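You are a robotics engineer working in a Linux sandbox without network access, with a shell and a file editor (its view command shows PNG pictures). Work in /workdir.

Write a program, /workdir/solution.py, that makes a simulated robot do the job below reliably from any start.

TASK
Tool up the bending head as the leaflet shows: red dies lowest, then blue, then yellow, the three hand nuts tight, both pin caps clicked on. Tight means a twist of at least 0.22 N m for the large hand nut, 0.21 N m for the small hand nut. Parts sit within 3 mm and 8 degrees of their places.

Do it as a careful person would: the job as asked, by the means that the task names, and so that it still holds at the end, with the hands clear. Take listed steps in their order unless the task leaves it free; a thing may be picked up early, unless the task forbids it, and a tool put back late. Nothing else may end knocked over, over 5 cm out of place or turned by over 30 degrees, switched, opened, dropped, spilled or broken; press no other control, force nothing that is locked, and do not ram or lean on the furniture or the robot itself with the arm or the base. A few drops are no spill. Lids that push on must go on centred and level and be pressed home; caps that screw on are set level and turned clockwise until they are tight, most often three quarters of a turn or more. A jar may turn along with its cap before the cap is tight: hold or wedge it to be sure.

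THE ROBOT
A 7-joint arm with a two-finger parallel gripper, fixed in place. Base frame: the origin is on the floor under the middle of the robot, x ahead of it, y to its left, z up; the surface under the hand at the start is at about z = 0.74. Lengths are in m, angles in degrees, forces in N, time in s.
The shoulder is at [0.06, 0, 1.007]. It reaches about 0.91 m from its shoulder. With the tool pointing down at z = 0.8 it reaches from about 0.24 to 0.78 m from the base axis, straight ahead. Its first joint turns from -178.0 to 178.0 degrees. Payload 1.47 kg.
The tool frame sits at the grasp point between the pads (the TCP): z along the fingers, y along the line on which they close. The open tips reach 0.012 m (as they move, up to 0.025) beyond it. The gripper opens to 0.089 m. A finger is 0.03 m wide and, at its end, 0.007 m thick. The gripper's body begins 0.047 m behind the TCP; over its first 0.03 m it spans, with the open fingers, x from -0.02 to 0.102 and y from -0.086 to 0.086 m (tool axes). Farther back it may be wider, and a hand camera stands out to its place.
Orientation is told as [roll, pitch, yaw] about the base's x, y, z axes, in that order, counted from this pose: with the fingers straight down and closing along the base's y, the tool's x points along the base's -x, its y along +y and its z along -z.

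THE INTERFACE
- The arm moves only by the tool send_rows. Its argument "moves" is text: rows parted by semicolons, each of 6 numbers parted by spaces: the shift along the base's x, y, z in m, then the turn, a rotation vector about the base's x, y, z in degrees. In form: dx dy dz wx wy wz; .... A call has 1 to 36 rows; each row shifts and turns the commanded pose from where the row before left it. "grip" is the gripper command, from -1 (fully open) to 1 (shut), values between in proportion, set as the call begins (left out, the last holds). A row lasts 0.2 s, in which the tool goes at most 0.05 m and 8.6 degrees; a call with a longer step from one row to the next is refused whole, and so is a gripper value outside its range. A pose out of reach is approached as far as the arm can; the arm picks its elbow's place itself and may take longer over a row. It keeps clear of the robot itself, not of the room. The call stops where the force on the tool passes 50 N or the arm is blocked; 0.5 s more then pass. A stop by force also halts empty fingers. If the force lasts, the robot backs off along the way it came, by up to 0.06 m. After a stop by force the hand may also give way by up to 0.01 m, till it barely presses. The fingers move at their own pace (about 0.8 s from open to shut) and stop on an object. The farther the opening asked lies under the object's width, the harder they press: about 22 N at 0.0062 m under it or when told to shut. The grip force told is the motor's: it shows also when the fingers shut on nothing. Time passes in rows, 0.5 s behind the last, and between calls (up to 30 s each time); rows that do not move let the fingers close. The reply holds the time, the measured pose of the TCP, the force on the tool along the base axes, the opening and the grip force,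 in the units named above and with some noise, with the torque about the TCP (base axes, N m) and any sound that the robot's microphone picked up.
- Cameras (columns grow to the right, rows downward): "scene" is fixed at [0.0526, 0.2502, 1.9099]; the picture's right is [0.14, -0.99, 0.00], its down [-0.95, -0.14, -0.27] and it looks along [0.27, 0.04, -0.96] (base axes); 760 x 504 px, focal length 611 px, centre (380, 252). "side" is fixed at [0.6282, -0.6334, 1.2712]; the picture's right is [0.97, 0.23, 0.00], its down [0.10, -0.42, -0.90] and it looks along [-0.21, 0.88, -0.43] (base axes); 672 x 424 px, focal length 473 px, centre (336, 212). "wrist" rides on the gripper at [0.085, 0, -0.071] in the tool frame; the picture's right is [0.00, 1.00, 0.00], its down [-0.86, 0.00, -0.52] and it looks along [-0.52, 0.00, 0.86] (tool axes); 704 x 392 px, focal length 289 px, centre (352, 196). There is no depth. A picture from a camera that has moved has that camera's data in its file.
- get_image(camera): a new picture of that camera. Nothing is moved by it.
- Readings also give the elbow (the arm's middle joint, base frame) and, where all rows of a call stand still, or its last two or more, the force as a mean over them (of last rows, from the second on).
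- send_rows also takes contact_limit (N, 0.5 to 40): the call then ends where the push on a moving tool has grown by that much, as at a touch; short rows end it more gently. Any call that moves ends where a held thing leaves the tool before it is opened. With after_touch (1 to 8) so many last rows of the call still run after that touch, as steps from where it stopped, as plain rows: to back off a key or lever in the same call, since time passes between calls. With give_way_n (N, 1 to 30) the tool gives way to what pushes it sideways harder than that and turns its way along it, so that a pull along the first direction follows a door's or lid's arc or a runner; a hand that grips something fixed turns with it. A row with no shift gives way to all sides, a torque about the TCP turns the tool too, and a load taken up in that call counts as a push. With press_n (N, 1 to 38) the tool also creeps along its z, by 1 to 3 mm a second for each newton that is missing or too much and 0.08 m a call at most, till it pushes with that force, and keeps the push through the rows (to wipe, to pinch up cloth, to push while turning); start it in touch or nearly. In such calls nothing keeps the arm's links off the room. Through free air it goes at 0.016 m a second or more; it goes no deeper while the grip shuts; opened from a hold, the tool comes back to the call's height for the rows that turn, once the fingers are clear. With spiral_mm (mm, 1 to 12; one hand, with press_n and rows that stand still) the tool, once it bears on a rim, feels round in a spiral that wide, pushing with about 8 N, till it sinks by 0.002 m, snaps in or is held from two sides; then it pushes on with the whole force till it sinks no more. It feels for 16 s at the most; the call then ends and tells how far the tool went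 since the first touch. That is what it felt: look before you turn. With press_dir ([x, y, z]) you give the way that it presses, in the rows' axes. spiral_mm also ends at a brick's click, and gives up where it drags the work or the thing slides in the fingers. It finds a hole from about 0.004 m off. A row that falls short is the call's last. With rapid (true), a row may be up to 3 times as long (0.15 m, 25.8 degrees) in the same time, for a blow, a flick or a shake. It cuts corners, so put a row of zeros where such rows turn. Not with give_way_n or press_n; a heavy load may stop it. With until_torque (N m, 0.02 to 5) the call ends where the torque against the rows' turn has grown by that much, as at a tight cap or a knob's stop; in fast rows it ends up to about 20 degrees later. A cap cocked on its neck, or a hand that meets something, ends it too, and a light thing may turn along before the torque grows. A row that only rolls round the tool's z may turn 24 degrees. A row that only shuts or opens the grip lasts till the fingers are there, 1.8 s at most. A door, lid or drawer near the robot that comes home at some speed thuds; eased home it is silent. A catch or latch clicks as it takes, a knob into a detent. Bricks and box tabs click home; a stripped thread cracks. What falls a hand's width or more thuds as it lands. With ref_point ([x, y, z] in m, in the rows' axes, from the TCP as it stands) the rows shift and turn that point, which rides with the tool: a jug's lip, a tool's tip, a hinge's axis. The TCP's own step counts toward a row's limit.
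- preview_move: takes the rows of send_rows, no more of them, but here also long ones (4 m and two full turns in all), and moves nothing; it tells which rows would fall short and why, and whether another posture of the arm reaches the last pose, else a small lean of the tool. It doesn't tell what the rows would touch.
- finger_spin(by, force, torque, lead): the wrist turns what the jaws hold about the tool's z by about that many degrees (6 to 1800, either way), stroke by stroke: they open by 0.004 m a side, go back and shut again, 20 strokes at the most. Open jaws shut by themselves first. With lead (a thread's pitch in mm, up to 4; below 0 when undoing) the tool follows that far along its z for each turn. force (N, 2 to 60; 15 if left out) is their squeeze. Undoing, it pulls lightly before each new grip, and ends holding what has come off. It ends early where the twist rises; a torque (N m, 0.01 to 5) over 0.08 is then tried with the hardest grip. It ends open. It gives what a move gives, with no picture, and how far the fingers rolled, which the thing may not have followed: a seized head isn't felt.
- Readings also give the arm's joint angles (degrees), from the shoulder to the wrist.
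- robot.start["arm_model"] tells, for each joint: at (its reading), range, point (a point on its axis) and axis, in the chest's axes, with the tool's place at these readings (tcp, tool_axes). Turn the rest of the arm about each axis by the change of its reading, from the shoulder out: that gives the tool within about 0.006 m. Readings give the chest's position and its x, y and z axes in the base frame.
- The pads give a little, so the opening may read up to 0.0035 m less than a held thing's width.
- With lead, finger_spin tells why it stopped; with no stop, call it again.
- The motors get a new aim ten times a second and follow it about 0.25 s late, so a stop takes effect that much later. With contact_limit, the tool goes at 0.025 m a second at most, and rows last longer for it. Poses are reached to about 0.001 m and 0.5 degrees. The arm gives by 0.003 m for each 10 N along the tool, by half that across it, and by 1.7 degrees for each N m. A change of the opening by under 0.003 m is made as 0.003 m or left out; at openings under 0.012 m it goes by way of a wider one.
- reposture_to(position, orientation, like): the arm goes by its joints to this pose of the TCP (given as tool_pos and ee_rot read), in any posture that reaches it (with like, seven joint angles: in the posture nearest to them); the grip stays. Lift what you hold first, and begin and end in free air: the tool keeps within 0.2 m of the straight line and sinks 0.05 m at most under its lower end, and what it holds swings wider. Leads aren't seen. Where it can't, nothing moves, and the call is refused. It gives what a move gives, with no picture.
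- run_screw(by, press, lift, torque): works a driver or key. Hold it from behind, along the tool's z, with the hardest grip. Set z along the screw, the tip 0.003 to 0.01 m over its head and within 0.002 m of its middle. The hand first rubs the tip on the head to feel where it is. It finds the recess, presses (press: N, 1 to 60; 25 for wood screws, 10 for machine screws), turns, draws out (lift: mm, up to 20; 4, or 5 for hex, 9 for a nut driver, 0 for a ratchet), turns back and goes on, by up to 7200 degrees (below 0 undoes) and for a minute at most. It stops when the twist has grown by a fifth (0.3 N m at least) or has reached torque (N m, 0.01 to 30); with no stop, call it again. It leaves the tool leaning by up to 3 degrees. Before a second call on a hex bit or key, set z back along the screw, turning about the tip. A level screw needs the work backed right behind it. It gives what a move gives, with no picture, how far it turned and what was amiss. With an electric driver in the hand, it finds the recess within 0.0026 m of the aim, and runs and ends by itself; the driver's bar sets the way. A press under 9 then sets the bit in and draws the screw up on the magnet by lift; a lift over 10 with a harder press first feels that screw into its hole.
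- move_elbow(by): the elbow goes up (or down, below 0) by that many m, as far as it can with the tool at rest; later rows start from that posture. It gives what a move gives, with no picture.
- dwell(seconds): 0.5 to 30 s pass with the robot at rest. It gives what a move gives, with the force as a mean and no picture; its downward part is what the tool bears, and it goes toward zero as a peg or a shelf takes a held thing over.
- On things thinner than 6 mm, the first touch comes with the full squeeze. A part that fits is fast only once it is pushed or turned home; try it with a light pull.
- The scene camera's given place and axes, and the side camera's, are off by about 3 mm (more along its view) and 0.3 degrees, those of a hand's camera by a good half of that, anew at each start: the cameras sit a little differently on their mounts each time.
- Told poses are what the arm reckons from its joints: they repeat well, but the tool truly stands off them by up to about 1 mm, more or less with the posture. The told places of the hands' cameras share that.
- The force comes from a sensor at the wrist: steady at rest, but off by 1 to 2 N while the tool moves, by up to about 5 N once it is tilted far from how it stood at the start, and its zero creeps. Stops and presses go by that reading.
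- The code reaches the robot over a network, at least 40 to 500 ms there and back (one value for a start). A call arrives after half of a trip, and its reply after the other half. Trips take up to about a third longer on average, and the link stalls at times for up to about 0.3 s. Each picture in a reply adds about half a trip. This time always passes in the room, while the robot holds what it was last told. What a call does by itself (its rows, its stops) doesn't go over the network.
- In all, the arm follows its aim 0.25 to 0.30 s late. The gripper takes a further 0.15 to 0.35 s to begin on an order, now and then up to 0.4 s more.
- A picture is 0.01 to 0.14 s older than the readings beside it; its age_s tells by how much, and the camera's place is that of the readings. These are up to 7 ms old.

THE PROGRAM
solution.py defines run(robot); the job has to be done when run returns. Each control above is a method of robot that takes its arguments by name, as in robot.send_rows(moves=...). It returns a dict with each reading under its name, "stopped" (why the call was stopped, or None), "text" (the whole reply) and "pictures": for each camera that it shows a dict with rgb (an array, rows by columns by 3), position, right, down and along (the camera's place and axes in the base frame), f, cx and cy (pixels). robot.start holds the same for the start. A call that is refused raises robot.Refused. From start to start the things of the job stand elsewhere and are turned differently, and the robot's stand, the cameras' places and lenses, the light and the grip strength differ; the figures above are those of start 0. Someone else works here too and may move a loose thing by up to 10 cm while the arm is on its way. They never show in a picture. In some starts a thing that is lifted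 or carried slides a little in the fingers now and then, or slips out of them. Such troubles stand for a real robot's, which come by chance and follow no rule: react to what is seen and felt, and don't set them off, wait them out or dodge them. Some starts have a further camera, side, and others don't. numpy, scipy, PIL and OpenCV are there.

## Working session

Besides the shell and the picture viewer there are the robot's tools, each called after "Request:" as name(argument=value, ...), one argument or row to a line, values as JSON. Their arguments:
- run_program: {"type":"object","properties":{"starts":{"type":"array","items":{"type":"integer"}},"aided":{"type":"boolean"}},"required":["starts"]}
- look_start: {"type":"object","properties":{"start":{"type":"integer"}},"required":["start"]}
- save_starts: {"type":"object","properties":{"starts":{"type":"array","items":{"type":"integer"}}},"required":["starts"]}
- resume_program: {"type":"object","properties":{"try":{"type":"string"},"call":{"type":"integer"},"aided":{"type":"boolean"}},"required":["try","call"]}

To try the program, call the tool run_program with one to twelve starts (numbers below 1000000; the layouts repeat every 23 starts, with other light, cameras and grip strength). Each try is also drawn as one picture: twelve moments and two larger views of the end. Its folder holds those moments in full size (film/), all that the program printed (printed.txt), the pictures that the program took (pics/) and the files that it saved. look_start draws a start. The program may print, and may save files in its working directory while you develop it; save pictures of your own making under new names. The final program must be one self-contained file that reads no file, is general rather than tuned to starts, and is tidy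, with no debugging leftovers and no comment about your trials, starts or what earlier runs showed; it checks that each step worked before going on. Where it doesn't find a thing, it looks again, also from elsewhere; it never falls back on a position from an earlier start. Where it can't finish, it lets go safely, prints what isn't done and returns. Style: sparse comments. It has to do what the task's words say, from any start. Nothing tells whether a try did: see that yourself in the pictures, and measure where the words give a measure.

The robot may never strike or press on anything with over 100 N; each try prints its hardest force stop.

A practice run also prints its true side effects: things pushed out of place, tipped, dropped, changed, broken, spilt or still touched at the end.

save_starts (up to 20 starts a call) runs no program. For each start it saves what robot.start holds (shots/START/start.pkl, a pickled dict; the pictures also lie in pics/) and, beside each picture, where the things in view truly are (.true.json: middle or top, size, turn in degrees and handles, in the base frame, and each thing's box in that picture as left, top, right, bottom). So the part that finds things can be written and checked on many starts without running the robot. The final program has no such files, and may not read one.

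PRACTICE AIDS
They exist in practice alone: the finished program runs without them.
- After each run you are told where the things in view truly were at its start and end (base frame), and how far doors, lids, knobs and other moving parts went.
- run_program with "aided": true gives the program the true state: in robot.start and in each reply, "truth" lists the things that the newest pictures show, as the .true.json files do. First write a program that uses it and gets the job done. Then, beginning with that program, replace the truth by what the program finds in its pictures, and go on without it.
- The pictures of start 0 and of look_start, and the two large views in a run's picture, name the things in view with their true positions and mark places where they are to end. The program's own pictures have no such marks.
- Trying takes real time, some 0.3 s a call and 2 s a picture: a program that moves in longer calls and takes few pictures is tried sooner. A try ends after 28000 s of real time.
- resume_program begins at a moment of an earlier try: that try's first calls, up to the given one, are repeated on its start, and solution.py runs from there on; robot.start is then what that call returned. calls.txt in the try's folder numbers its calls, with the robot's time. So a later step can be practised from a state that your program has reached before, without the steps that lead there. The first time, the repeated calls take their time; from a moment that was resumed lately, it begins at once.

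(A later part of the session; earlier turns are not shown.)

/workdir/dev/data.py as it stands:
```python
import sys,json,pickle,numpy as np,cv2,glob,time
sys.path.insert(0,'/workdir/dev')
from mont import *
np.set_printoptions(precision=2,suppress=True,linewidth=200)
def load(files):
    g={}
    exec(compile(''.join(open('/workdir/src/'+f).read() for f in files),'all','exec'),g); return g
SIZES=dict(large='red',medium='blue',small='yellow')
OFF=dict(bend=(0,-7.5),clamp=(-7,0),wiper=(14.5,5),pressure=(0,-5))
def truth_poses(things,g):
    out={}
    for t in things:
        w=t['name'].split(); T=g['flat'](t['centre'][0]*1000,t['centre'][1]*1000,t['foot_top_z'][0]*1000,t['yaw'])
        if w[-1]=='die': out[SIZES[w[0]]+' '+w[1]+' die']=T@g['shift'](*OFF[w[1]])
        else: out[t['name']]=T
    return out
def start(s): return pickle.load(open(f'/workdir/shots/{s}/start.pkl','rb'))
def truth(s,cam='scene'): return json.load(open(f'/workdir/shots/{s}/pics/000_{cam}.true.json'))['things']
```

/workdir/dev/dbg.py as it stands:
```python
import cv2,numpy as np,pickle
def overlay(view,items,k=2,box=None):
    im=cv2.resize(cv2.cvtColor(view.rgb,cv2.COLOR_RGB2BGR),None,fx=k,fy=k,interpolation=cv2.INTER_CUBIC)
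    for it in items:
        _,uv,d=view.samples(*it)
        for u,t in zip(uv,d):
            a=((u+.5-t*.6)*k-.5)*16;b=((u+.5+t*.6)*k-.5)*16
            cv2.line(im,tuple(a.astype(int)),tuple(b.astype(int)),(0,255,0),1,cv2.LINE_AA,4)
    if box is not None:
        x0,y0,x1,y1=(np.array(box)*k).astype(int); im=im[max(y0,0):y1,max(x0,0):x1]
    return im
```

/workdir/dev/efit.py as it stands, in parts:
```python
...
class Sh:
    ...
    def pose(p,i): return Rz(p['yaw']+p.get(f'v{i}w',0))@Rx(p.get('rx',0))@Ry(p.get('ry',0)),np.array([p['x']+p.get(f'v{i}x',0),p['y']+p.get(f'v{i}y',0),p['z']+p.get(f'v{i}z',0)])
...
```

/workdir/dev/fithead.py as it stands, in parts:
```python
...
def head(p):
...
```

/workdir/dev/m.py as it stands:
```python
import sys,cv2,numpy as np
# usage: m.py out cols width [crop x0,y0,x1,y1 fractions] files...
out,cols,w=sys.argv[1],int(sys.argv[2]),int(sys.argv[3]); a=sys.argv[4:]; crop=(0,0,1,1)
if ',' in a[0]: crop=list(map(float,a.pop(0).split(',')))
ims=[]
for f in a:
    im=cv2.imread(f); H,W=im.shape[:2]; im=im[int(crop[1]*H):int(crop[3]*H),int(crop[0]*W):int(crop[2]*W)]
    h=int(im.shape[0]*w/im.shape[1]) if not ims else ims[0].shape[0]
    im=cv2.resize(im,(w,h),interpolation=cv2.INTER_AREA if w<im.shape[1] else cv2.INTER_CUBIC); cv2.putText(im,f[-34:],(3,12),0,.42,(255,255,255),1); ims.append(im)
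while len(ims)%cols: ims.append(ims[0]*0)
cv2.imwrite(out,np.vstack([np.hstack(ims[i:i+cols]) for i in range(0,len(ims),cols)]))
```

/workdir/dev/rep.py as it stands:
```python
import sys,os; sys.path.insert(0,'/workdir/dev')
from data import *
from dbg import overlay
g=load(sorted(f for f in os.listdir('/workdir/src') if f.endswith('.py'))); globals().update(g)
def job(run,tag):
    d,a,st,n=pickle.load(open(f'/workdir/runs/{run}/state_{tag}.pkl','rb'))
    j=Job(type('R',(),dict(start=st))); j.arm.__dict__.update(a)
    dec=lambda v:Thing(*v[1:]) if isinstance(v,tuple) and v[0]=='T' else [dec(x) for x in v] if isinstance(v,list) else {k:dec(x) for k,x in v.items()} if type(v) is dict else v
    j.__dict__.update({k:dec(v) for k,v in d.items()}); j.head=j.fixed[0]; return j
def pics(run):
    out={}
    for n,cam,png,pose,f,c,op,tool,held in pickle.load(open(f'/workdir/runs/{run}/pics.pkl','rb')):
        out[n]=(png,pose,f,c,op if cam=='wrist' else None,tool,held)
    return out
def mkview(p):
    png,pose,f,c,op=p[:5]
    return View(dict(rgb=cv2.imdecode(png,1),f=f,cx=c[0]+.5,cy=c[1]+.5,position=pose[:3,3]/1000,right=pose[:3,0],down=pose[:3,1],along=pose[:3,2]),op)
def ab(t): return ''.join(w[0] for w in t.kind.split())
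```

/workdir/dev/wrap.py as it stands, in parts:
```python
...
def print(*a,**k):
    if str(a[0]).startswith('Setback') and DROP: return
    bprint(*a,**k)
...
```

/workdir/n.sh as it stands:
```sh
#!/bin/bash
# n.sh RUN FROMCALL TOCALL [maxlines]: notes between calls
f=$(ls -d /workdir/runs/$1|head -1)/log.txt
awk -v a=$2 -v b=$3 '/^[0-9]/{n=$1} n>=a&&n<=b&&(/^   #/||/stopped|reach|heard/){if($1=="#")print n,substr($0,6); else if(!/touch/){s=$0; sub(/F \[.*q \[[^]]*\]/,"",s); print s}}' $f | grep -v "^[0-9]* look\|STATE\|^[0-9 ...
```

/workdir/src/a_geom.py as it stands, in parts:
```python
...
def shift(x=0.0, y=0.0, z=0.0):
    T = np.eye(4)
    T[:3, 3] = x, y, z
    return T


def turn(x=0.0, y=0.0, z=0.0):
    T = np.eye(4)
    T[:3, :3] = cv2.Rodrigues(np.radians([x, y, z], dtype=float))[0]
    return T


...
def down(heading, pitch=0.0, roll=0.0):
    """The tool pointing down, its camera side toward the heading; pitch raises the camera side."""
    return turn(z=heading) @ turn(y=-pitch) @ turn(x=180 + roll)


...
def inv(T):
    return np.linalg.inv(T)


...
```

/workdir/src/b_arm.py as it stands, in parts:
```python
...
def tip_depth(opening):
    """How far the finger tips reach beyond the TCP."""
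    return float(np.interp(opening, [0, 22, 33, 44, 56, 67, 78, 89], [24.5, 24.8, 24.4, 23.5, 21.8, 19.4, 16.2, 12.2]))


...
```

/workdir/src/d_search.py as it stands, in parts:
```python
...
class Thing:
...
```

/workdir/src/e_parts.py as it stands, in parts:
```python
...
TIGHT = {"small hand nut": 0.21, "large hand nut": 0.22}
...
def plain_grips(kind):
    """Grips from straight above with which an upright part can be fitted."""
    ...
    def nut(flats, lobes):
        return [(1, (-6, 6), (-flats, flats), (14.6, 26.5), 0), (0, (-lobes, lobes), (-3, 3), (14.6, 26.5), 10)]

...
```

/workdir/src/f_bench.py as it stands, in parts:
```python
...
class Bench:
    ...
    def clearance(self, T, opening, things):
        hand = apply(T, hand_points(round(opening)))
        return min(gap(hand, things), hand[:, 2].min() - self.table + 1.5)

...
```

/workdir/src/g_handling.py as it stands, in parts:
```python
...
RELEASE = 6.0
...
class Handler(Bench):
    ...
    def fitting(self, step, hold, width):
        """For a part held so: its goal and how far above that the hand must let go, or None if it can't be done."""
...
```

Request:
run_program(
  starts=[23,24,25,26,27,28,29,30,31,32],
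)

```text
start 23: the simulator could not run this start; take another

start 24: the program ran to its end; ended at 4525 s after 1493 calls; force stops 0; side effects: none; picture: runs/025_start24/film.png
truly, at the start (base frame, m): large bend die middle [0.299, 0.633, 0.755], turned -130.0 degrees; medium bend die middle [0.209, 0.393, 0.753], turned -15.0 degrees; small bend die middle [0.437, 0.624, 0.751], turned -69.0 degrees; large clamp die middle [0.03, 0.686, 0.755], turned 167.0 degrees; medium clamp die middle [0.123, 0.699, 0.753], turned -144.0 degrees; small clamp die middle [0.205, 0.803, 0.751], turned 47.0 degrees; large wiper die middle [0.523, 0.219, 0.755], turned 176.0 degrees; medium wiper die middle [0.318, 0.301, 0.753], turned -140.0 degrees; small wiper die middle [0.522, 0.05, 0.751], turned -61.0 degrees; large pressure die middle [0.571, 0.14, 0.755], turned -139.0 degrees; medium pressure die middle [0.601, 0.372, 0.753], turned 69.0 degrees; small pressure die middle [0.656, 0.029, 0.751], turned 132.0 degrees; drive pin middle [0.211, 0.677, 0.799], turned 54.0 degrees; tie bar middle [0.726, 0.172, 0.748], turned 175.0 degrees; small hand nut middle [0.387, 0.21, 0.754], turned -156.0 degrees; large hand nut middle [0.225, 0.519, 0.754], turned -33.0 degrees
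truly, at the end (base frame, m): large bend die middle [0.43, 0.43, 0.795], turned -45.0 degrees; medium bend die middle [0.43, 0.43, 0.823], turned -45.0 degrees; small bend die middle [0.43, 0.43, 0.847], turned -45.0 degrees; large clamp die middle [0.4, 0.482, 0.795], turned -45.0 degrees; medium clamp die middle [0.399, 0.482, 0.823], turned -45.0 degrees; small clamp die middle [0.399, 0.482, 0.847], turned -45.0 degrees; large wiper die middle [0.451, 0.38, 0.795], turned -43.0 degrees; medium wiper die middle [0.451, 0.381, 0.823], turned -45.0 degrees; small wiper die middle [0.451, 0.381, 0.847], turned -45.0 degrees; large pressure die middle [0.403, 0.347, 0.795], turned -45.0 degrees; medium pressure die middle [0.403, 0.347, 0.823], turned -45.0 degrees; small pressure die middle [0.403, 0.347, 0.847], turned -45.0 degrees; drive pin middle [0.446, 0.45, 0.826], turned 39.0 degrees; tie bar middle [0.633, 0.149, 0.748], turned -76.0 degrees; small hand nut middle [0.465, 0.374, 0.871], turned 157.0 degrees; large hand nut middle [0.225, 0.519, 0.754], turned -33.0 degrees
Setback: the red bend die is not on its seat.
Setback: the red bend die is not on its seat.
Setback: the red bend die is not on its seat.
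Setback: the tie bar is still not held for fitting.
Setback: the tie bar is still not held for fitting.
Setback: the tie bar is still not held for fitting.
Setback: the tie bar is still not held for fitting.
Setback: the tie bar is still not held for fitting.
Setback: the tie bar is still not held for fitting.
Setback: the tie bar slipped out of the hand.
Setback: the tie bar is still not held for fitting.
Setback: the tie bar was not gripped.
Setback: the tie bar slipped out of the hand.
Traceback (most recent call last):
  File "solution.py", line 2120, in run
    j.do(step)
    ~~~~^^^^^^
  File "solution.py", line 1984, in do
    raise Failure(f"the {step.kind} could not be fitted")
<run_path>.Failure: the tie bar could not be fitted

calls 1493 real 26903 s

start 25: the program ran to its end; ended at 5059 s after 1571 calls; force stops 0; side effects: none; picture: runs/025_start25/film.png
truly, at the start (base frame, m): large bend die middle [0.414, 0.304, 0.755], turned 80.0 degrees; medium bend die middle [0.061, 0.713, 0.753], turned 160.0 degrees; small bend die middle [0.374, 0.676, 0.751], turned 85.0 degrees; large clamp die middle [0.143, 0.437, 0.755], turned 6.0 degrees; medium clamp die middle [0.28, 0.618, 0.753], turned 52.0 degrees; small clamp die middle [0.088, 0.545, 0.751], turned 116.0 degrees; large wiper die middle [0.566, 0.144, 0.755], turned -8.0 degrees; medium wiper die middle [0.688, -0.03, 0.753], turned 53.0 degrees; small wiper die middle [0.679, 0.061, 0.751], turned -122.0 degrees; large pressure die middle [0.842, 0.248, 0.755], turned 44.0 degrees; medium pressure die middle [0.683, 0.435, 0.753], turned 133.0 degrees; small pressure die middle [0.624, 0.218, 0.751], turned -58.0 degrees; drive pin middle [0.218, 0.663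, 0.799], turned 38.0 degrees; tie bar middle [0.718, 0.313, 0.748], turned -52.0 degrees; small hand nut middle [0.365, 0.53, 0.754], turned -1.0 degrees; large hand nut middle [0.169, 0.563, 0.754], turned 135.0 degrees
truly, at the end (base frame, m): large bend die middle [0.501, 0.43, 0.795], turned -46.0 degrees; medium bend die middle [0.501, 0.43, 0.823], turned -45.0 degrees; small bend die middle [0.501, 0.43, 0.847], turned -45.0 degrees; large clamp die middle [0.47, 0.483, 0.795], turned -45.0 degrees; medium clamp die middle [0.47, 0.482, 0.823], turned -45.0 degrees; small clamp die middle [0.47, 0.482, 0.847], turned -45.0 degrees; large wiper die middle [0.521, 0.381, 0.795], turned -45.0 degrees; medium wiper die middle [0.522, 0.381, 0.823], turned -45.0 degrees; small wiper die middle [0.521, 0.381, 0.847], turned -45.0 degrees; large pressure die middle [0.474, 0.346, 0.795], turned -46.0 degrees; medium pressure die middle [0.475, 0.346, 0.823], turned -45.0 degrees; small pressure die middle [0.474, 0.346, 0.847], turned -45.0 degrees; drive pin middle [0.517, 0.45, 0.826], turned 23.0 degrees; tie bar middle [0.65, 0.228, 0.748], turned 93.0 degrees; small hand nut middle [0.535, 0.374, 0.871], turned -145.0 degrees; large hand nut middle [0.169, 0.563, 0.754], turned 135.0 degrees
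Setback: the blue pressure die keeps changing its place.
Setback: the tie bar is still not held for fitting.
Setback: the tie bar is still not held for fitting.
Setback: the tie bar is still not held for fitting.
Setback: the tie bar is still not held for fitting.
Setback: the tie bar is still not held for fitting.
Setback: the tie bar slipped out of the hand.
Setback: the tie bar is still not held for fitting.
Setback: the tie bar is still not held for fitting.
Setback: the tie bar is still not held for fitting.
Setback: the move was stopped: stopped in row 1: the held thing left the tool; the commanded pose is now the measured one.
Traceback (most recent call last):
  File "solution.py", line 2120, in run
    j.do(step)
    ~~~~^^^^^^
  File "solution.py", line 1984, in do
    raise Failure(f"the {step.kind} could not be fitted")
<run_path>.Failure: the tie bar could not be fitted

calls 1571 real 27266 s

start 26: the program ran to its end; ended at 3980 s after 1290 calls; force stops 0; side effects: none; picture: runs/025_start26/film.png
truly, at the start (base frame, m): large bend die middle [0.554, 0.219, 0.755], turned -91.0 degrees; medium bend die middle [0.417, 0.496, 0.753], turned -60.0 degrees; small bend die middle [0.534, 0.305, 0.751], turned 72.0 degrees; large clamp die middle [0.71, 0.197, 0.755], turned 162.0 degrees; medium clamp die middle [0.71, 0.313, 0.753], turned -89.0 degrees; small clamp die middle [0.358, 0.293, 0.751], turned -12.0 degrees; large wiper die middle [0.6, -0.188, 0.755], turned 89.0 degrees; medium wiper die middle [0.397, -0.16, 0.753], turned 85.0 degrees; small wiper die middle [0.679, -0.063, 0.751], turned -141.0 degrees; large pressure die middle [0.4, -0.247, 0.755], turned -2.0 degrees; medium pressure die middle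 [0.789, -0.183, 0.753], turned 158.0 degrees; small pressure die middle [0.41, -0.344, 0.751], turned -87.0 degrees; drive pin middle [0.508, 0.411, 0.799], turned 6.0 degrees; tie bar middle [0.549, -0.307, 0.748], turned -173.0 degrees; small hand nut middle [0.465, -0.123, 0.754], turned 151.0 degrees; large hand nut middle [0.429, 0.209, 0.754], turned -50.0 degrees
truly, at the end (base frame, m): large bend die middle [0.558, 0.05, 0.795], turned -90.0 degrees; medium bend die middle [0.558, 0.05, 0.823], turned -90.0 degrees; small bend die middle [0.558, 0.05, 0.847], turned -90.0 degrees; large clamp die middle [0.573, 0.108, 0.795], turned -90.0 degrees; medium clamp die middle [0.573, 0.109, 0.823], turned -90.0 degrees; small clamp die middle [0.574, 0.109, 0.847], turned -90.0 degrees; large wiper die middle [0.538, 0.0, 0.795], turned -90.0 degrees; medium wiper die middle [0.538, 0.0, 0.823], turned -90.0 degrees; small wiper die middle [0.538, 0.0, 0.847], turned -90.0 degrees; large pressure die middle [0.48, 0.01, 0.795], turned -90.0 degrees; medium pressure die middle [0.48, 0.009, 0.823], turned -90.0 degrees; small pressure die middle [0.48, 0.01, 0.847], turned -90.0 degrees; drive pin middle [0.584, 0.053, 0.826], turned -26.0 degrees; tie bar middle [0.53, -0.282, 0.754], turned -90.0 degrees; small hand nut middle [0.543, -0.014, 0.871], turned 113.0 degrees; large hand nut middle [0.429, 0.209, 0.754], turned -50.0 degrees
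Setback: the drive pin slipped out of the hand.
Setback: the tie bar is still not held for fitting.
Setback: the tie bar is still not held for fitting.
Setback: the tie bar is still not held for fitting.
Setback: the tie bar is still not held for fitting.
Setback: the move was stopped: stopped in row 5: the held thing left the tool; the commanded pose is now the measured one.
Setback: the tie bar slipped out of the hand.
Setback: the tie bar is still not held for fitting.
Setback: the tie bar slipped out of the hand.
Setback: the tie bar is still not held for fitting.
Setback: the move was stopped: stopped in row 1: the held thing left the tool; the commanded pose is now the measured one.
Traceback (most recent call last):
  File "solution.py", line 2120, in run
    j.do(step)
    ~~~~^^^^^^
  File "solution.py", line 1984, in do
    raise Failure(f"the {step.kind} could not be fitted")
<run_path>.Failure: the tie bar could not be fitted

calls 1290 real 25860 s

start 27: the simulator could not run this start; take another

start 28: the simulator could not run this start; take another

start 29: the program ran to its end; ended at 4803 s after 1439 calls; force stops 0; side effects: none; picture: runs/025_start29/film.png
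truly, at the start (base frame, m): large bend die middle [0.352, 0.7, 0.755], turned 6.0 degrees; medium bend die middle [0.24, 0.471, 0.753], turned 37.0 degrees; small bend die middle [0.341, 0.564, 0.751], turned 147.0 degrees; large clamp die middle [0.45, 0.526, 0.755], turned 84.0 degrees; medium clamp die middle [0.268, 0.642, 0.753], turned -100.0 degrees; small clamp die middle [0.145, 0.656, 0.751], turned 5.0 degrees; large wiper die middle [0.602, -0.108, 0.755], turned -44.0 degrees; medium wiper die middle [0.368, 0.185, 0.753], turned -67.0 degrees; small wiper die middle [0.729, 0.14, 0.751], turned 39.0 degrees; large pressure die middle [0.517, 0.03, 0.755], turned -35.0 degrees; medium pressure die middle [0.556, 0.197, 0.753], turned -45.0 degrees; small pressure die middle [0.43, 0.104, 0.751], turned -44.0 degrees; drive pin middle [0.116, 0.49, 0.799], turned 18.0 degrees; tie bar middle [0.718, 0.278, 0.748], turned -152.0 degrees; small hand nut middle [0.596, 0.369, 0.754], turned -141.0 degrees; large hand nut middle [0.165, 0.379, 0.754], turned -160.0 degrees
truly, at the end (base frame, m): large bend die middle [0.43, 0.36, 0.795], turned -45.0 degrees; medium bend die middle [0.43, 0.359, 0.823], turned -44.0 degrees; small bend die middle [0.43, 0.359, 0.847], turned -46.0 degrees; large clamp die middle [0.399, 0.412, 0.795], turned -45.0 degrees; medium clamp die middle [0.399, 0.412, 0.823], turned -45.0 degrees; small clamp die middle [0.399, 0.411, 0.847], turned -45.0 degrees; large wiper die middle [0.451, 0.31, 0.795], turned -45.0 degrees; medium wiper die middle [0.451, 0.31, 0.823], turned -45.0 degrees; small wiper die middle [0.451, 0.31, 0.847], turned -45.0 degrees; large pressure die middle [0.403, 0.276, 0.795], turned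 -45.0 degrees; medium pressure die middle [0.403, 0.276, 0.823], turned -45.0 degrees; small pressure die middle [0.403, 0.276, 0.847], turned -45.0 degrees; drive pin middle [0.446, 0.38, 0.826], turned -28.0 degrees; tie bar middle [0.649, 0.21, 0.748], turned -13.0 degrees; small hand nut middle [0.465, 0.303, 0.871], turned 156.0 degrees; large hand nut middle [0.165, 0.379, 0.754], turned -160.0 degrees
Setback: the blue bend die was not gripped.
Setback: the move was stopped: stopped in row 13: the held thing left the tool; the commanded pose is now the measured one.
Setback: the tie bar is still not held for fitting.
Setback: the move was stopped: stopped in row 8: the held thing left the tool; the commanded pose is now the measured one.
Setback: the tie bar is still not held for fitting.
Setback: the tie bar is still not held for fitting.
Setback: the tie bar is still not held for fitting.
Setback: the tie bar is still not held for fitting.
Setback: the tie bar was not gripped.
Setback: the tie bar slipped out of the hand.
Setback: the tie bar is still not held for fitting.
Setback: the tie bar slipped out of the hand.
Traceback (most recent call last):
  File "solution.py", line 2120, in run
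    j.do(step)
    ~~~~^^^^^^
  File "solution.py", line 1984, in do
    raise Failure(f"the {step.kind} could not be fitted")
<run_path>.Failure: the tie bar could not be fitted

calls 1439 real 25856 s

start 30: the program ran to its end; ended at 4181 s after 1221 calls; force stops 0; side effects: none; picture: runs/025_start30/film.png
truly, at the start (base frame, m): large bend die middle [0.497, 0.198, 0.755], turned -99.0 degrees; medium bend die middle [0.397, 0.155, 0.753], turned 17.0 degrees; small bend die middle [0.687, 0.262, 0.751], turned -151.0 degrees; large clamp die middle [0.753, 0.129, 0.755], turned 4.0 degrees; medium clamp die middle [0.55, 0.294, 0.753], turned -165.0 degrees; small clamp die middle [0.464, 0.31, 0.751], turned -152.0 degrees; large wiper die middle [0.432, -0.268, 0.755], turned 58.0 degrees; medium wiper die middle [0.756, -0.134, 0.753], turned 93.0 degrees; small wiper die middle [0.419, -0.422, 0.751], turned -60.0 degrees; large pressure die middle [0.408, 0.005, 0.755], turned 86.0 degrees; medium pressure die middle [0.687, -0.192, 0.753], turned -93.0 degrees; small pressure die middle [0.864, -0.291, 0.751], turned 15.0 degrees; drive pin middle [0.517, 0.431, 0.799], turned 34.0 degrees; tie bar middle [0.702, -0.279, 0.748], turned 5.0 degrees; small hand nut middle [0.36, 0.249, 0.754], turned 25.0 degrees; large hand nut middle [0.477, 0.081, 0.754], turned 58.0 degrees
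truly, at the end (base frame, m): large bend die middle [0.608, 0.0, 0.795], turned -90.0 degrees; medium bend die middle [0.608, 0.0, 0.823], turned -90.0 degrees; small bend die middle [0.608, 0.0, 0.847], turned -91.0 degrees; large clamp die middle [0.622, 0.06, 0.795], turned -90.0 degrees; medium clamp die middle [0.622, 0.059, 0.823], turned -90.0 degrees; small clamp die middle [0.622, 0.059, 0.847], turned -90.0 degrees; large wiper die middle [0.588, -0.049, 0.795], turned -89.0 degrees; medium wiper die middle [0.588, -0.05, 0.823], turned -90.0 degrees; small wiper die middle [0.588, -0.049, 0.847], turned -90.0 degrees; large pressure die middle [0.53, -0.041, 0.795], turned -90.0 degrees; medium pressure die middle [0.53, -0.04, 0.823], turned -90.0 degrees; small pressure die middle [0.53, -0.04, 0.847], turned -90.0 degrees; drive pin middle [0.633, 0.003, 0.826], turned 7.0 degrees; tie bar middle [0.555, -0.31, 0.748], turned 153.0 degrees; small hand nut middle [0.593, -0.064, 0.871], turned -69.0 degrees; large hand nut middle [0.477, 0.081, 0.754], turned 58.0 degrees
Setback: the yellow clamp die slipped out of the hand.
Setback: the blue wiper die slipped out of the hand.
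Setback: the tie bar is still not held for fitting.
Setback: the tie bar is still not held for fitting.
Setback: the tie bar is still not held for fitting.
Setback: the tie bar is still not held for fitting.
Setback: the tie bar is still not held for fitting.
Setback: the tie bar was not gripped.
Setback: the tie bar was not gripped.
Setback: the tie bar was not gripped.
Setback: the tie bar slipped out of the hand.
Setback: the tie bar slipped out of the hand.
Traceback (most recent call last):
  File "solution.py", line 2120, in run
    j.do(step)
    ~~~~^^^^^^
  File "solution.py", line 1984, in do
    raise Failure(f"the {step.kind} could not be fitted")
<run_path>.Failure: the tie bar could not be fitted

calls 1221 real 19350 s

start 31: the program ran to its end; ended at 4299 s after 1388 calls; force stops 0; side effects: none; picture: runs/025_start31/film.png
truly, at the start (base frame, m): large bend die middle [0.516, 0.441, 0.755], turned 156.0 degrees; medium bend die middle [0.124, 0.449, 0.753], turned 45.0 degrees; small bend die middle [0.362, 0.685, 0.751], turned 173.0 degrees; large clamp die middle [0.264, 0.585, 0.755], turned 92.0 degrees; medium clamp die middle [0.207, 0.693, 0.753], turned -28.0 degrees; small clamp die middle [0.069, 0.538, 0.751], turned -16.0 degrees; large wiper die middle [0.576, 0.288, 0.755], turned -149.0 degrees; medium wiper die middle [0.531, 0.195, 0.753], turned 63.0 degrees; small wiper die middle [0.239, 0.293, 0.751], turned 168.0 degrees; large pressure die middle [0.641, -0.031, 0.755], turned 128.0 degrees; medium pressure die middle [0.834, 0.101, 0.753], turned -115.0 degrees; small pressure die middle [0.52, 0.046, 0.751], turned 53.0 degrees; drive pin middle [0.138, 0.606, 0.799], turned 40.0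 degrees; tie bar middle [0.755, 0.217, 0.748], turned 50.0 degrees; small hand nut middle [0.292, 0.238, 0.754], turned -81.0 degrees; large hand nut middle [0.325, 0.503, 0.754], turned -57.0 degrees
truly, at the end (base frame, m): large bend die middle [0.43, 0.359, 0.795], turned -45.0 degrees; medium bend die middle [0.43, 0.359, 0.823], turned -45.0 degrees; small bend die middle [0.43, 0.359, 0.847], turned -45.0 degrees; large clamp die middle [0.399, 0.411, 0.795], turned -46.0 degrees; medium clamp die middle [0.399, 0.412, 0.823], turned -45.0 degrees; small clamp die middle [0.399, 0.412, 0.847], turned -45.0 degrees; large wiper die middle [0.451, 0.309, 0.795], turned -43.0 degrees; medium wiper die middle [0.451, 0.31, 0.823], turned -45.0 degrees; small wiper die middle [0.451, 0.31, 0.847], turned -45.0 degrees; large pressure die middle [0.403, 0.275, 0.795], turned -45.0 degrees; medium pressure die middle [0.404, 0.276, 0.823], turned -45.0 degrees; small pressure die middle [0.403, 0.276, 0.847], turned -45.0 degrees; drive pin middle [0.446, 0.379, 0.826], turned 122.0 degrees; tie bar middle [0.612, 0.099, 0.748], turned -75.0 degrees; small hand nut middle [0.465, 0.303, 0.871], turned 155.0 degrees; large hand nut middle [0.325, 0.503, 0.754], turned -57.0 degrees
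Setback: the drive pin has shifted in the hand.
Setback: the tie bar is still not held for fitting.
Setback: the tie bar is still not held for fitting.
Setback: the tie bar was not gripped.
Setback: the tie bar is still not held for fitting.
Setback: the tie bar is still not held for fitting.
Setback: the tie bar is still not held for fitting.
Setback: the tie bar was not gripped.
Setback: the tie bar was not gripped.
Setback: the tie bar is still not held for fitting.
Setback: the tie bar is still not held for fitting.
Traceback (most recent call last):
  File "solution.py", line 2120, in run
    j.do(step)
    ~~~~^^^^^^
  File "solution.py", line 1984, in do
    raise Failure(f"the {step.kind} could not be fitted")
<run_path>.Failure: the tie bar could not be fitted

calls 1388 real 25817 s

start 32: the simulator could not run this start; take another
```

```bash
cd /workdir; ls -d runs/025_*; for s in 23 27 28 32; do tail -1 runs/025_start$s/log.txt 2>/dev/null | cut -c1-80; done; cat > tmp/fitchk.py <<'E'
import sys; sys.path.insert(0,'/workdir/dev')
from rep import *
for run in sys.argv[1:]:
    j=job(run,0); j.fitted=[]; out=[]
    for step in j.steps:
        r=[]
        for g_ in plain_grips(step.kind):
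            f=j.fitting(step,inv(g_.pose),g_.width)
            if f: r.append('%d/%.1f'%(f[1],j.clearance(shift(z=f[1])@f[0]@g_.pose,g_.width+RELEASE,[j.head,*j.fitted])))
            else: r.append('NONE(%s)'%','.join('%.1f'%j.clearance(j.head.pose@step.seat@turn(z=a)@g_.pose,g_.width+RELEASE,[j.head,*j.fitted]) for a in (0,180)))
        out.append(ab(step)+':'+'|'.join(r)); j.fitted.append(Thing(step.kind,j.head.pose@step.seat@turn(z=17*(step.kind in TIGHT))))
    print(run,' '.join(out))
E
python3 tmp/fitchk.py 025_start24 025_start26; free -m | head -2
```

```text
runs/025_start23
runs/025_start24
runs/025_start25
runs/025_start26
runs/025_start27
runs/025_start28
runs/025_start29
runs/025_start30
runs/025_start31
runs/025_start32
   # hold tie bar change(tool) (array([ 1.08,  0.42, -0.83]), array([-0.37, -0. 
   # hold tie bar change(tool) (array([ 3.14, -0.  ,  2.69]), array([ 0.01, 14.8
   # hold tie bar change(tool) (array([-0.12,  1.04,  0.  ]), array([-0.33, -0. 
   # hold tie bar change(tool) (array([-0.49, -0.93,  0.37]), array([ 0.3 , -0. 
025_start24 rbd:30/2.8|30/2.8 bbd:4/2.8|4/2.8 ybd:0/7.4|0/7.4 dp:0/3.9|0/3.9 rcd:16/2.1|0/3.0 bcd:0/3.0|0/3.0 ycd:0/3.0|0/3.0 rwd:22/1.1|22/1.1 bwd:0/1.9|0/1.9 ywd:0/8.0|0/8.0 rpd:14/1.4|14/1.4 bpd:0/7.2|0/7.2 ypd:0/7.8|0/7.8 pc:0/6.3|0/6.3 pc:0/6.3|0/6.3 shn:0/15.0|0/15.0 tb:NONE(0.8,-6.8)|NONE(0.8,-6.8) lhn:0/13.9|0/13.9 lhn:0/16.0|0/16.0
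025_start26 rbd:30/2.8|30/2.8 bbd:4/2.8|4/2.8 ybd:0/7.4|0/7.4 dp:0/3.9|0/3.9 rcd:16/2.1|0/3.0 bcd:0/3.0|0/3.0 ycd:0/3.0|0/3.0 rwd:22/1.1|22/1.1 bwd:0/1.9|0/1.9 ywd:0/8.0|0/8.0 rpd:14/1.4|14/1.4 bpd:0/7.2|0/7.2 ypd:0/7.8|0/7.8 pc:0/6.3|0/6.3 pc:0/6.3|0/6.3 shn:0/15.0|0/15.0 tb:NONE(0.8,-6.8)|NONE(0.8,-6.8) lhn:0/13.9|0/13.9 lhn:0/16.0|0/16.0
               total        used        free      shared  buff/cache   available
Mem:            3987         445        3114          13         701        3541
```

```bash
cd /workdir && for s in 23 24 25 26 27 28 29 30 31 32; do f=runs/025_start$s/log.txt; [ -f $f ] && { echo "== $s: $(grep 'STATE 16 ' $f | cut -c5-)"; awk '/STATE 16 /{exit} /^[0-9]/{n=$1} /SETBACK|examine|hold drive pin/{print n,substr($0,6)}' $f | sed 's/array(//g; s/np\.//g; s/  */ /g; s/change(tool)//' | cut -c1-130; }; done
```

```text
== 23:  STATE 16 call 403
56 examine red bend die ([-288., 26., 15.]), 'down', [-0., -0., -1.]), '0.98', False) 4.8s
124 SETBACK the move was stopped: stopped in row 4: the held thing left the tool; the commanded pose is now the measured one
134 examine yellow bend die ([-200., 35., 11.]), 'down', [-0., -0., -1.]), '0.99', False) 4.7s
161 hold drive pin  ([ 0.22, -0.03, -0.22]), [-0. , 0. , 0.01])) 0.90
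== 24:  STATE 16 call 488
73 SETBACK the red bend die is not on its seat
99 SETBACK the red bend die is not on its seat
125 SETBACK the red bend die is not on its seat
183 examine yellow bend die ([-217., 49., 11.]), 'down', [-0., -0., -1.]), '1.00', False) 5.3s
216 hold drive pin  ([ 0.54, 0.34, -0.1 ]), [-0., 0., -0.])) 0.87
280 examine yellow clamp die ([-407., -72., 11.]), 'down', [-0., -0., -1.]), '1.00', False) 3.3s
334 examine blue wiper die ([ 48., -192., 13.]), 'down', [-0., -0., -1.]), '0.87', False) 2.2s
== 25:  STATE 16 call 472
105 examine yellow bend die ([-216., -95., 11.]), 'down', [-0., -0., -1.]), '1.00', False) 3.3s
133 hold drive pin  ([0.09, 0.48, 0.26]), [0., 0., 0.])) 0.77
184 examine blue clamp die ([-264., 0., 13.]), 'down', [-0., -0., -1.]), '0.95', False) 4.2s
293 examine red pressure die ([360., -49., 15.]), 'down', [-0., -0., -1.]), '1.00', False) 3.1s
323 SETBACK the blue pressure die keeps changing its place
347 examine blue pressure die ([360., -48., 13.]), 'down', [-0., -0., -1.]), '1.00', False) 2.9s
407 examine pin cap ([-265., -1., 8.]), 'down', [-0., -0., -1.]), '0.83', False_) 10.3s
== 26:  STATE 16 call 410
109 SETBACK the drive pin slipped out of the hand
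121 examine drive pin ([-358., -41., 58.]), 'down', [-0., -0., -1.]), '0.81', False) 5.8s
130 hold drive pin  ([ 1.3 , -0.12, 2.05]), [-0., -0., -0.])) 0.85
251 examine yellow wiper die ([193., 119., 11.]), 'down', [-0., -0., -1.]), '0.98', False) 3.3s
305 examine blue pressure die ([240., 145., 13.]), 'down', [-0., -0., -1.]), '1.00', False) 2.9s
== 27:  STATE 16 call 415
116 hold drive pin  ([0.35, 0.15, 0.39]), [-0., -0., -0.])) 0.77
201 examine red wiper die ([-192., 120., 15.]), 'down', [-0., -0., -1.]), '1.00', False) 2.9s
295 examine blue pressure die ([240., -48., 13.]), 'down', [-0., -0., -1.]), '1.00', False) 3.4s
331 examine yellow pressure die ([ 312., -120., 11.]), 'down', [-0., -0., -1.]), '0.99', False) 3.3s
== 28:  STATE 16 call 559
45 SETBACK the red bend die was not gripped
53 examine red bend die ([-185., -7., 15.]), 'down', [-0., -0., -1.]), '1.00', False) 4.0s
121 examine yellow bend die ([-192., 120., 11.]), 'down', [-0., -0., -1.]), '1.00', False) 4.1s
150 hold drive pin  ([-0.19, -0.79, -0.13]), [ 0., -0., 0.])) 0.78
286 examine red pressure die ([384., -96., 15.]), 'down', [-0., -0., -1.]), '1.00', False) 3.1s
322 examine blue pressure die ([288., -0., 13.]), 'down', [-0., -0., -1.]), '1.00', False) 3.5s
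358 examine yellow pressure die ([336., -47., 11.]), 'down', [-0., -0., -1.]), '1.00', False) 2.8s
408 examine pin cap ([ 56., 4., 141.]), 'down', [ 0.89, 0.04, -0.45]), '0.23', True_) 13.3s
416 examine pin cap ([-64., -2., 9.]), 'down', [ 1., -0., -0.]), '0.00', True_) 13.9s
426 examine pin cap ([ 44., -68., 9.]), 'down', [ 1., -0., -0.]), '0.00', True_) 14.8s
436 examine pin cap ([-64., 2., 138.]), 'down', [ 1. , -0. , 0.04]), '0.18', True_) 17.2s
439 examine pin cap ([ 0., 0., 17.]), 'down', [-0., -0., -1.]), '0.00', False) 5.3s
450 examine pin cap ([142., 34., 8.]), 'down', [-0., -0., -1.]), '0.87', False_) 10.8s
453 SETBACK the pin cap is not where it was
467 examine pin cap ([143., 34., 8.]), 'down', [-0., -0., -1.]), '0.86', False_) 9.7s
491 examine pin cap ([216., 24., 8.]), 'down', [-0., -0., -1.]), '0.91', False_) 13.3s
534 examine small hand nut ([216., 24., 13.]), 'down', [-0., -0., -1.]), '0.81', False_) 23.1s
== 29:  STATE 16 call 453
60 examine red bend die ([-265., 24., 15.]), 'down', [-0., -0., -1.]), '1.00', False) 4.6s
96 SETBACK the blue bend die was not gripped
104 examine blue bend die ([-266., 21., 13.]), 'down', [-0., -0., -1.]), '0.99', False) 3.7s
152 hold drive pin  ([ 0.97, -0.56, 1.28]), [ 0.02, 1.65, -0.02])) 0.74
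169 SETBACK the move was stopped: stopped in row 13: the held thing left the tool; the commanded pose is now the measured one
185 examine red clamp die ([-74., 167., 23.]), 'down', [ 1., -0., -0.]), '0.82', True_) 14.7s
208 examine red clamp die ([-193., 121., 23.]), 'down', [ 1., -0., -0.]), '0.80', True_) 13.7s
225 examine red clamp die ([-192., 119., 15.]), 'down', [-0., -0., -1.]), '1.00', False) 3.1s
== 30:  STATE 16 call 420
111 hold drive pin  ([ 0.31, -0.34, 2.69]), [ 0., -0., 0.])) 0.80
165 SETBACK the yellow clamp die slipped out of the hand
175 examine yellow clamp die ([-311., -138., 11.]), 'down', [-0., -0., -1.]), '1.00', False) 2.7s
219 SETBACK the blue wiper die slipped out of the hand
229 examine blue wiper die ([126., 175., 13.]), 'down', [-0., -0., -1.]), '1.00', False) 3.2s
247 examine blue wiper die ([336., -25., 13.]), 'down', [-0., -0., -1.]), '0.99', False) 2.9s
337 examine yellow pressure die ([336., -24., 11.]), 'down', [-0., -0., -1.]), '1.00', False) 2.6s
== 31:  STATE 16 call 463
56 examine red bend die ([240., 97., 15.]), 'down', [-0., -0., -1.]), '1.00', False) 4.5s
120 examine yellow bend die ([-192., 121., 11.]), 'down', [-0., -0., -1.]), '1.00', False) 4.7s
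148 hold drive pin  ([ 4.15, -1.09, -0.01]), [0.36, 2.46, 0.01])) 0.81
150 hold drive pin  ([-4.46, 0.11, -0.13]), [ 0.12, -2.68, 0.01])) 0.86
150 SETBACK the drive pin has shifted in the hand
152 hold drive pin  ([ 0.31, 0. , -0.42]), [ 0. , -0. , 0.02])) 0.88
172 examine drive pin ([-186., 122., 7.]), 'down', [ 1. , -0. , -0.06]), '0.64', True_) 27.2s
180 examine drive pin ([-185., 123., 7.]), 'down', [ 1. , -0. , -0.06]), '0.67', True_) 29.5s
189 hold drive pin  ([-1.53, -2.2 , -1.06]), [ 0.57, -1.36, 0.84])) 0.69
191 hold drive pin  ([ 0.06, -0.02, 0.18]), [-0., 0., 0.])) 0.70
273 examine red wiper die ([216., 73., 15.]), 'down', [-0., -0., -1.]), '1.00', False) 2.8s
364 examine blue pressure die ([408., 0., 13.]), 'down', [-0., -0., -1.]), '0.99', False) 3.6s
== 32:  STATE 16 call 387
107 hold drive pin  ([-0.45, -0.85, 0.18]), [-0., -0., 0.])) 0.99
134 examine red clamp die ([-361., -73., 15.]), 'down', [-0., -0., -1.]), '1.00', False) 4.8s
361 examine small hand nut ([-216., 24., 13.]), 'down', [-0., -0., -1.]), '0.81', False_) 10.5s
```

```bash
cd /workdir && cat > tmp/tb.py <<'E'
import sys; sys.path.insert(0,'/workdir/dev')
from rep import *
j=job('025_start24',16); step=j.steps[16]; nut=j.fitted[-1]; p0=nut.pose.copy()
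for depth in (11,9):
  for x in (20,23,26,29,32,35):
    g_=shift(x,0,16-depth+tip_depth(28))@down(0); r=[]
    for a in (0,180):
        T=j.head.pose@step.seat@turn(z=a)@g_; c=[]
        for y in range(0,60,10):
            nut.pose=p0@turn(z=y); c.append(j.clearance(T,34,[nut]))
        r.append('nut %.1f rest %.1f'%(min(c),j.clearance(T,34,[j.head,*j.fitted[:-1]])))
    print(depth,x,r)
E
python3 tmp/tb.py; W=130 ./n.sh 025_start24 40 140 30; W=130 ./n.sh 025_start25 300 345 12; grep "^   # look" runs/025_start28/log.txt | head -0; python3 dev/m.py tmp/o.png 2 560 0.25,0.1,0.75,0.9 runs/025_start31/0148_hold* runs/025_start31/0150_hold* $(ls runs/025_start24/00[5-7]*seat* | head -4)
```

```text
11 20 ['nut -2.4 rest 7.9', 'nut -1.7 rest -6.9']
11 23 ['nut -1.2 rest 7.6', 'nut -0.2 rest -7.3']
11 26 ['nut 0.4 rest 7.0', 'nut 1.7 rest -6.4']
11 29 ['nut 2.4 rest 6.6', 'nut 4.0 rest -7.6']
11 32 ['nut 4.7 rest 6.6', 'nut 6.3 rest -6.0']
11 35 ['nut 7.0 rest 6.5', 'nut 8.9 rest -7.5']
9 20 ['nut -2.3 rest 9.0', 'nut -1.5 rest -5.6']
9 23 ['nut -1.1 rest 9.0', 'nut -0.2 rest -5.6']
9 26 ['nut 0.4 rest 8.6', 'nut 1.7 rest -5.6']
9 29 ['nut 2.4 rest 8.2', 'nut 4.0 rest -5.6']
9 32 ['nut 4.7 rest 8.2', 'nut 6.3 rest -5.6']
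9 35 ['nut 7.0 rest 8.1', 'nut 8.9 rest -5.6']
40 grip red bend die [-237 58 15] [ 69 680 771 -19 -0 0] cost 0 w 72 skew 0 stops 0 open 84
46 hold red bend die  ([ 0.9 , -0.87, -0.1 ]), [-0 , 0 , -0.01])) 1.00
48 lower red bend die end [-2.81 8.86 70.34] short 30 True calls 1
52 seat red bend die [ 0.13 -0.06 0.34 0 0 9.79] 0.89
59 seat red bend die [0.06 0.16 0.33 0 0 9.55] 0.98
66 seat red bend die [0.27 0.05 0.31 0 0 9.54] 1.00
73 seat red bend die [0.3 0.01 0.53 0 0 9.59] 0.98
73 SETBACK the red bend die is not on its seat
76 seat red bend die [ 0.31 -0.19 0.27 0 0 9.69] 0.99
78 seat red bend die [ 0.29 -0.2 0.26 0 0 9.74] 0.99
85 seat red bend die [ 0.61 -0.35 0.35 0 0 9.59] 0.99
92 seat red bend die [0.32 0 0.43 0 0 9.58] 0.98
99 seat red bend die [ 0.33 -0.2 0.2 0 0 9.6 ] 1.00
99 SETBACK the red bend die is not on its seat
102 seat red bend die [ 0.31 -0.07 0.4 0 0 9.56] 0.99
104 seat red bend die [ 0.3 -0.07 0.39 0 0 9.5 ] 0.99
111 seat red bend die [ 0.29 -0.19 0.07 0 0 9.61] 0.99
118 seat red bend die [0.41 0.16 0.52 0 0 9.86] 0.98
125 seat red bend die [ 0.27 -0.24 0.7 0 0 9.58] 1.00
125 SETBACK the red bend die is not on its seat
128 seat red bend die [ 0.18 -0.32 0.24 0 0 9.71] 0.99
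130 seat red bend die [ 0.25 -0.01 0.65 0 0 9.6 ] 0.99
140 seat red bend die [0.57 0.32 0.7 0 0 0.01] 1.00
302 hold red pressure die  ([ 0.46, -0.14, 0.46]), [-0 , 0 , 0.1])) 0.99
304 lower red pressure die end [ 39.9 -70.29 80.39] short 16 True calls 1
308 seat red pressure die [ 0.41 -0.18 0.05 0 0 -0.58] 0.98
323 SETBACK the blue pressure die keeps changing its place
326 seat blue pressure die None
332 grip blue pressure die [125 140 13] [ 35 757 773 -82 1 -9] cost 48 w 34 skew 0 stops 1 open 46
337 hold blue pressure die  ([ 0.3 , 1.67, -0.58]), [-1.32, 0.28, 0.16])) 0.92
342 setdown blue pressure die [360 -48 13] down [-0 -0 -1] 6s
345 changes [[371, -44, 10]]
```

View /workdir/tmp/o.png

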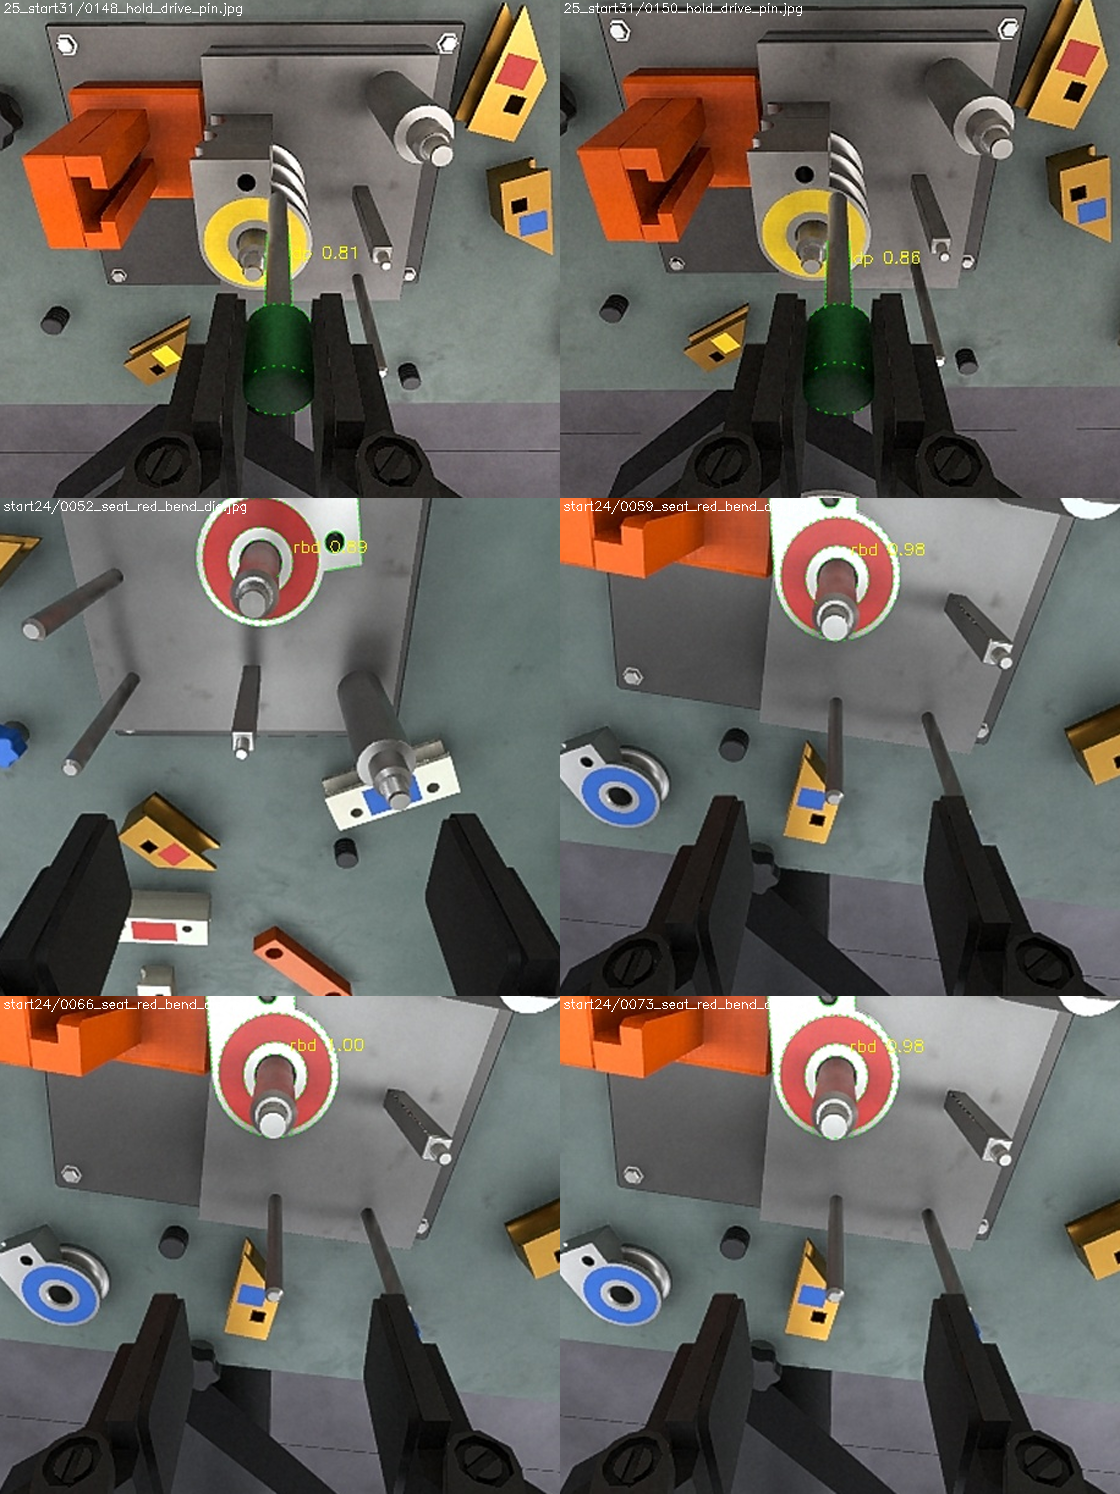

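```bash
cd /workdir && awk '/^[0-9]/ && (($1>=47&&$1<=58)||($1>=131&&$1<=139))' runs/025_start24/log.txt | sed 's/  */ /g; s/, / /g; s/ q \[[^]]*\]//' | cut -c1-190; echo; awk '/^[0-9]/{n=$1} n>=309&&n<=323' runs/025_start25/log.txt | sed 's/  */ /g; s/, / /g; s/F \[.*q /q /' | grep -v get_image | cut -c1-150; grep -h "seat .* bend" runs/025_*/log.txt | awk '{print $(NF-1)}' | tr -d ']' | sort -n | uniq | tr '\n' ' '
```

```text
47 92.4 line 1 [ -2.6 8.8 179. ] F [0.3 -0.2 -5.0] M [0.02 0.04 -0.01] w 72.2 27.6 
48 97.4 lower 22 {'contact_limit': 5.0} [-3.3 8.8 99.7] F [0.4 0.1 -5.4] M [-0.03 0.06 0.0] w 72.2 27.5 
49 98.7 let_go 1 {'grip': -0.76} [ -3.1 8.9 100.6] F [0.2 0.1 -0.7] M [-0.01 0.03 0.0] w 78.4 0.0 
50 100.5 line 6 [ -2.8 8.8 185.3] F [0.1 -0.3 -0.4] M [0.05 0.0 0.0] w 78.4 0.1 
51 102.1 travel 5 [ 49.6 8.5 214.4] F [0.1 0.0 -0.3] M [0.0 0.01 0.0] w 78.4 0.1 
52 get_image {'camera': 'wrist'}
53 103.9 square_up 1 {'grip': -0.06} [ 49.4 8.5 214.4] F [0.2 0.0 -0.2] M [0.0 0.01 0.01] w 47.6 0.0 
54 108.0 travel 17 [-17.2 42.5 189.6] F [0.1 -0.2 0.1] M [0.02 0.0 -0.01] w 47.6 0.0 
55 109.8 line 6 [-17.2 42. 114. ] F [0.0 0.3 -0.2] M [-0.05 -0.02 -0.01] w 47.6 0.1 
56 112.6 line 9 {'contact_limit': 5.0} [-16.5 42.4 90.7] F [0.5 -0.8 -0.2] M [0.07 0.03 0.0] w 47.6 0.0 ['stopped in row 9 touch']
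57 114.7 line 7 [-17.4 41.6 193.6] F [-0.4 0.3 -0.8] M [-0.05 -0.06 -0.01] w 47.6 0.2 
58 116.5 travel 6 [ 8.5 -41.5 215.3] F [0.2 -0.2 -0.1] M [0.03 0.01 0.0] w 47.6 0.1 
131 223.1 square_up 1 {'grip': -0.06} [ 8.1 -40.3 215.6] F [0.1 0.1 -0.3] M [-0.02 0.0 0.0] w 47.6 0.0 
132 225.1 travel 7 [-17.1 42.6 190.5] F [-0.1 0.2 -0.4] M [-0.01 -0.02 -0.01] w 47.6 0.1 
133 227.2 line 6 [-17.5 42.4 115.1] F [0.3 0.0 -0.1] M [0.0 0.04 -0.01] w 47.6 0.0 
134 229.6 line 9 {'contact_limit': 5.0} [-17.1 43.1 91.3] F [0.4 -0.1 2.3] M [0.05 0.06 0.0] w 47.6 0.1 
135 232.3 square_up 1 {'grip': 1.0} [-17.5 42.5 89.4] F [0.2 -0.5 -0.1] M [0.02 0.04 0.01] w 35.9 28.0 
136 234.2 square_up 6 [-9.9 45.1 89.9] F [-0.3 0.0 -0.1] M [0.0 -0.07 0.01] w 35.9 28.2 
137 236.1 square_up 1 {'grip': 0.03} [-9.9 45.1 89.8] F [-0.2 0.3 -0.4] M [-0.03 -0.04 0.0] w 42.9 0.0 
138 238.2 line 7 [-10.2 45.2 194.1] F [0.1 0.1 -0.8] M [-0.01 0.01 -0.01] w 42.9 0.1 
139 240.0 travel 6 [ -0.1 -41.8 215.1] F [-0.3 0.3 -0.3] M [-0.03 -0.05 0.0] w 42.9 0.1 

309 645.5 travel 16 [ -1.7 -144.1 376.5] q [ 63 -27 -16 129 -12 46 9] 
310 646.8 reposture_to 1 [ -1.2 -143.4 375.3] q [ 43 -26 1 130 0 45 0] 
312 650.0 stand_off 1 {'grip': -0.05} [ -1.2 -143.5 375.5] q [ 43 -26 1 130 0 45 0] 
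313 654.2 travel 17 [141.2 126.3 101.3] q [38 60 -5 49 -5 61 84] 
 # look 1.9s [('tb' 1.0) ('bpd' 0.93)] known 8
315 655.9 stand_off 1 {'grip': -0.04} [141.2 126.2 101.2] q [38 60 -5 49 -5 61 84] 
316 657.6 travel 5 [123. 126.6 102.7] q [34 61 0 46 1 64 81] 
 # look 0.7s [('bpd' 0.96) ('pc' 0.78)] known 8
318 659.5 stand_off 1 {'grip': -0.05} [123.1 126.6 102.7] q [34 61 0 46 1 64 81] 
319 661.4 travel 6 [141.3 126.2 101.6] q [38 60 -5 49 -5 61 84] 
 # look 1.4s [('tb' 1.0) ('bpd' 0.91)] known 8
321 663.1 stand_off 1 {'grip': -0.04} [141.3 126.2 101.6] q [38 60 -5 49 -5 61 84] 
322 664.8 travel 5 [123.3 126.6 103.1] q [34 61 0 47 1 63 81] 
 # look 0.5s [('bpd' 0.96) ('pc' 0.82)] known 8
 # SETBACK the blue pressure die keeps changing its place
 # STATE r323 call 323
-11.57 -3.64 -1.71 -1.57 -0.66 -0.54 -0.35 -0.33 -0.26 -0.23 -0.22 -0.21 -0.18 -0.15 -0.09 -0.01  die 0.01 0.06 0.08 0.13 0.16 0.25 0.34 0.36 0.44 0.46 0.48 0.49 0.59 0.69 0.76 0.83 2.37 6.24 9.54 9.55 9.56 9.58 9.59 9.61 9.69 9.71 9.74 9.79 9.86 
```

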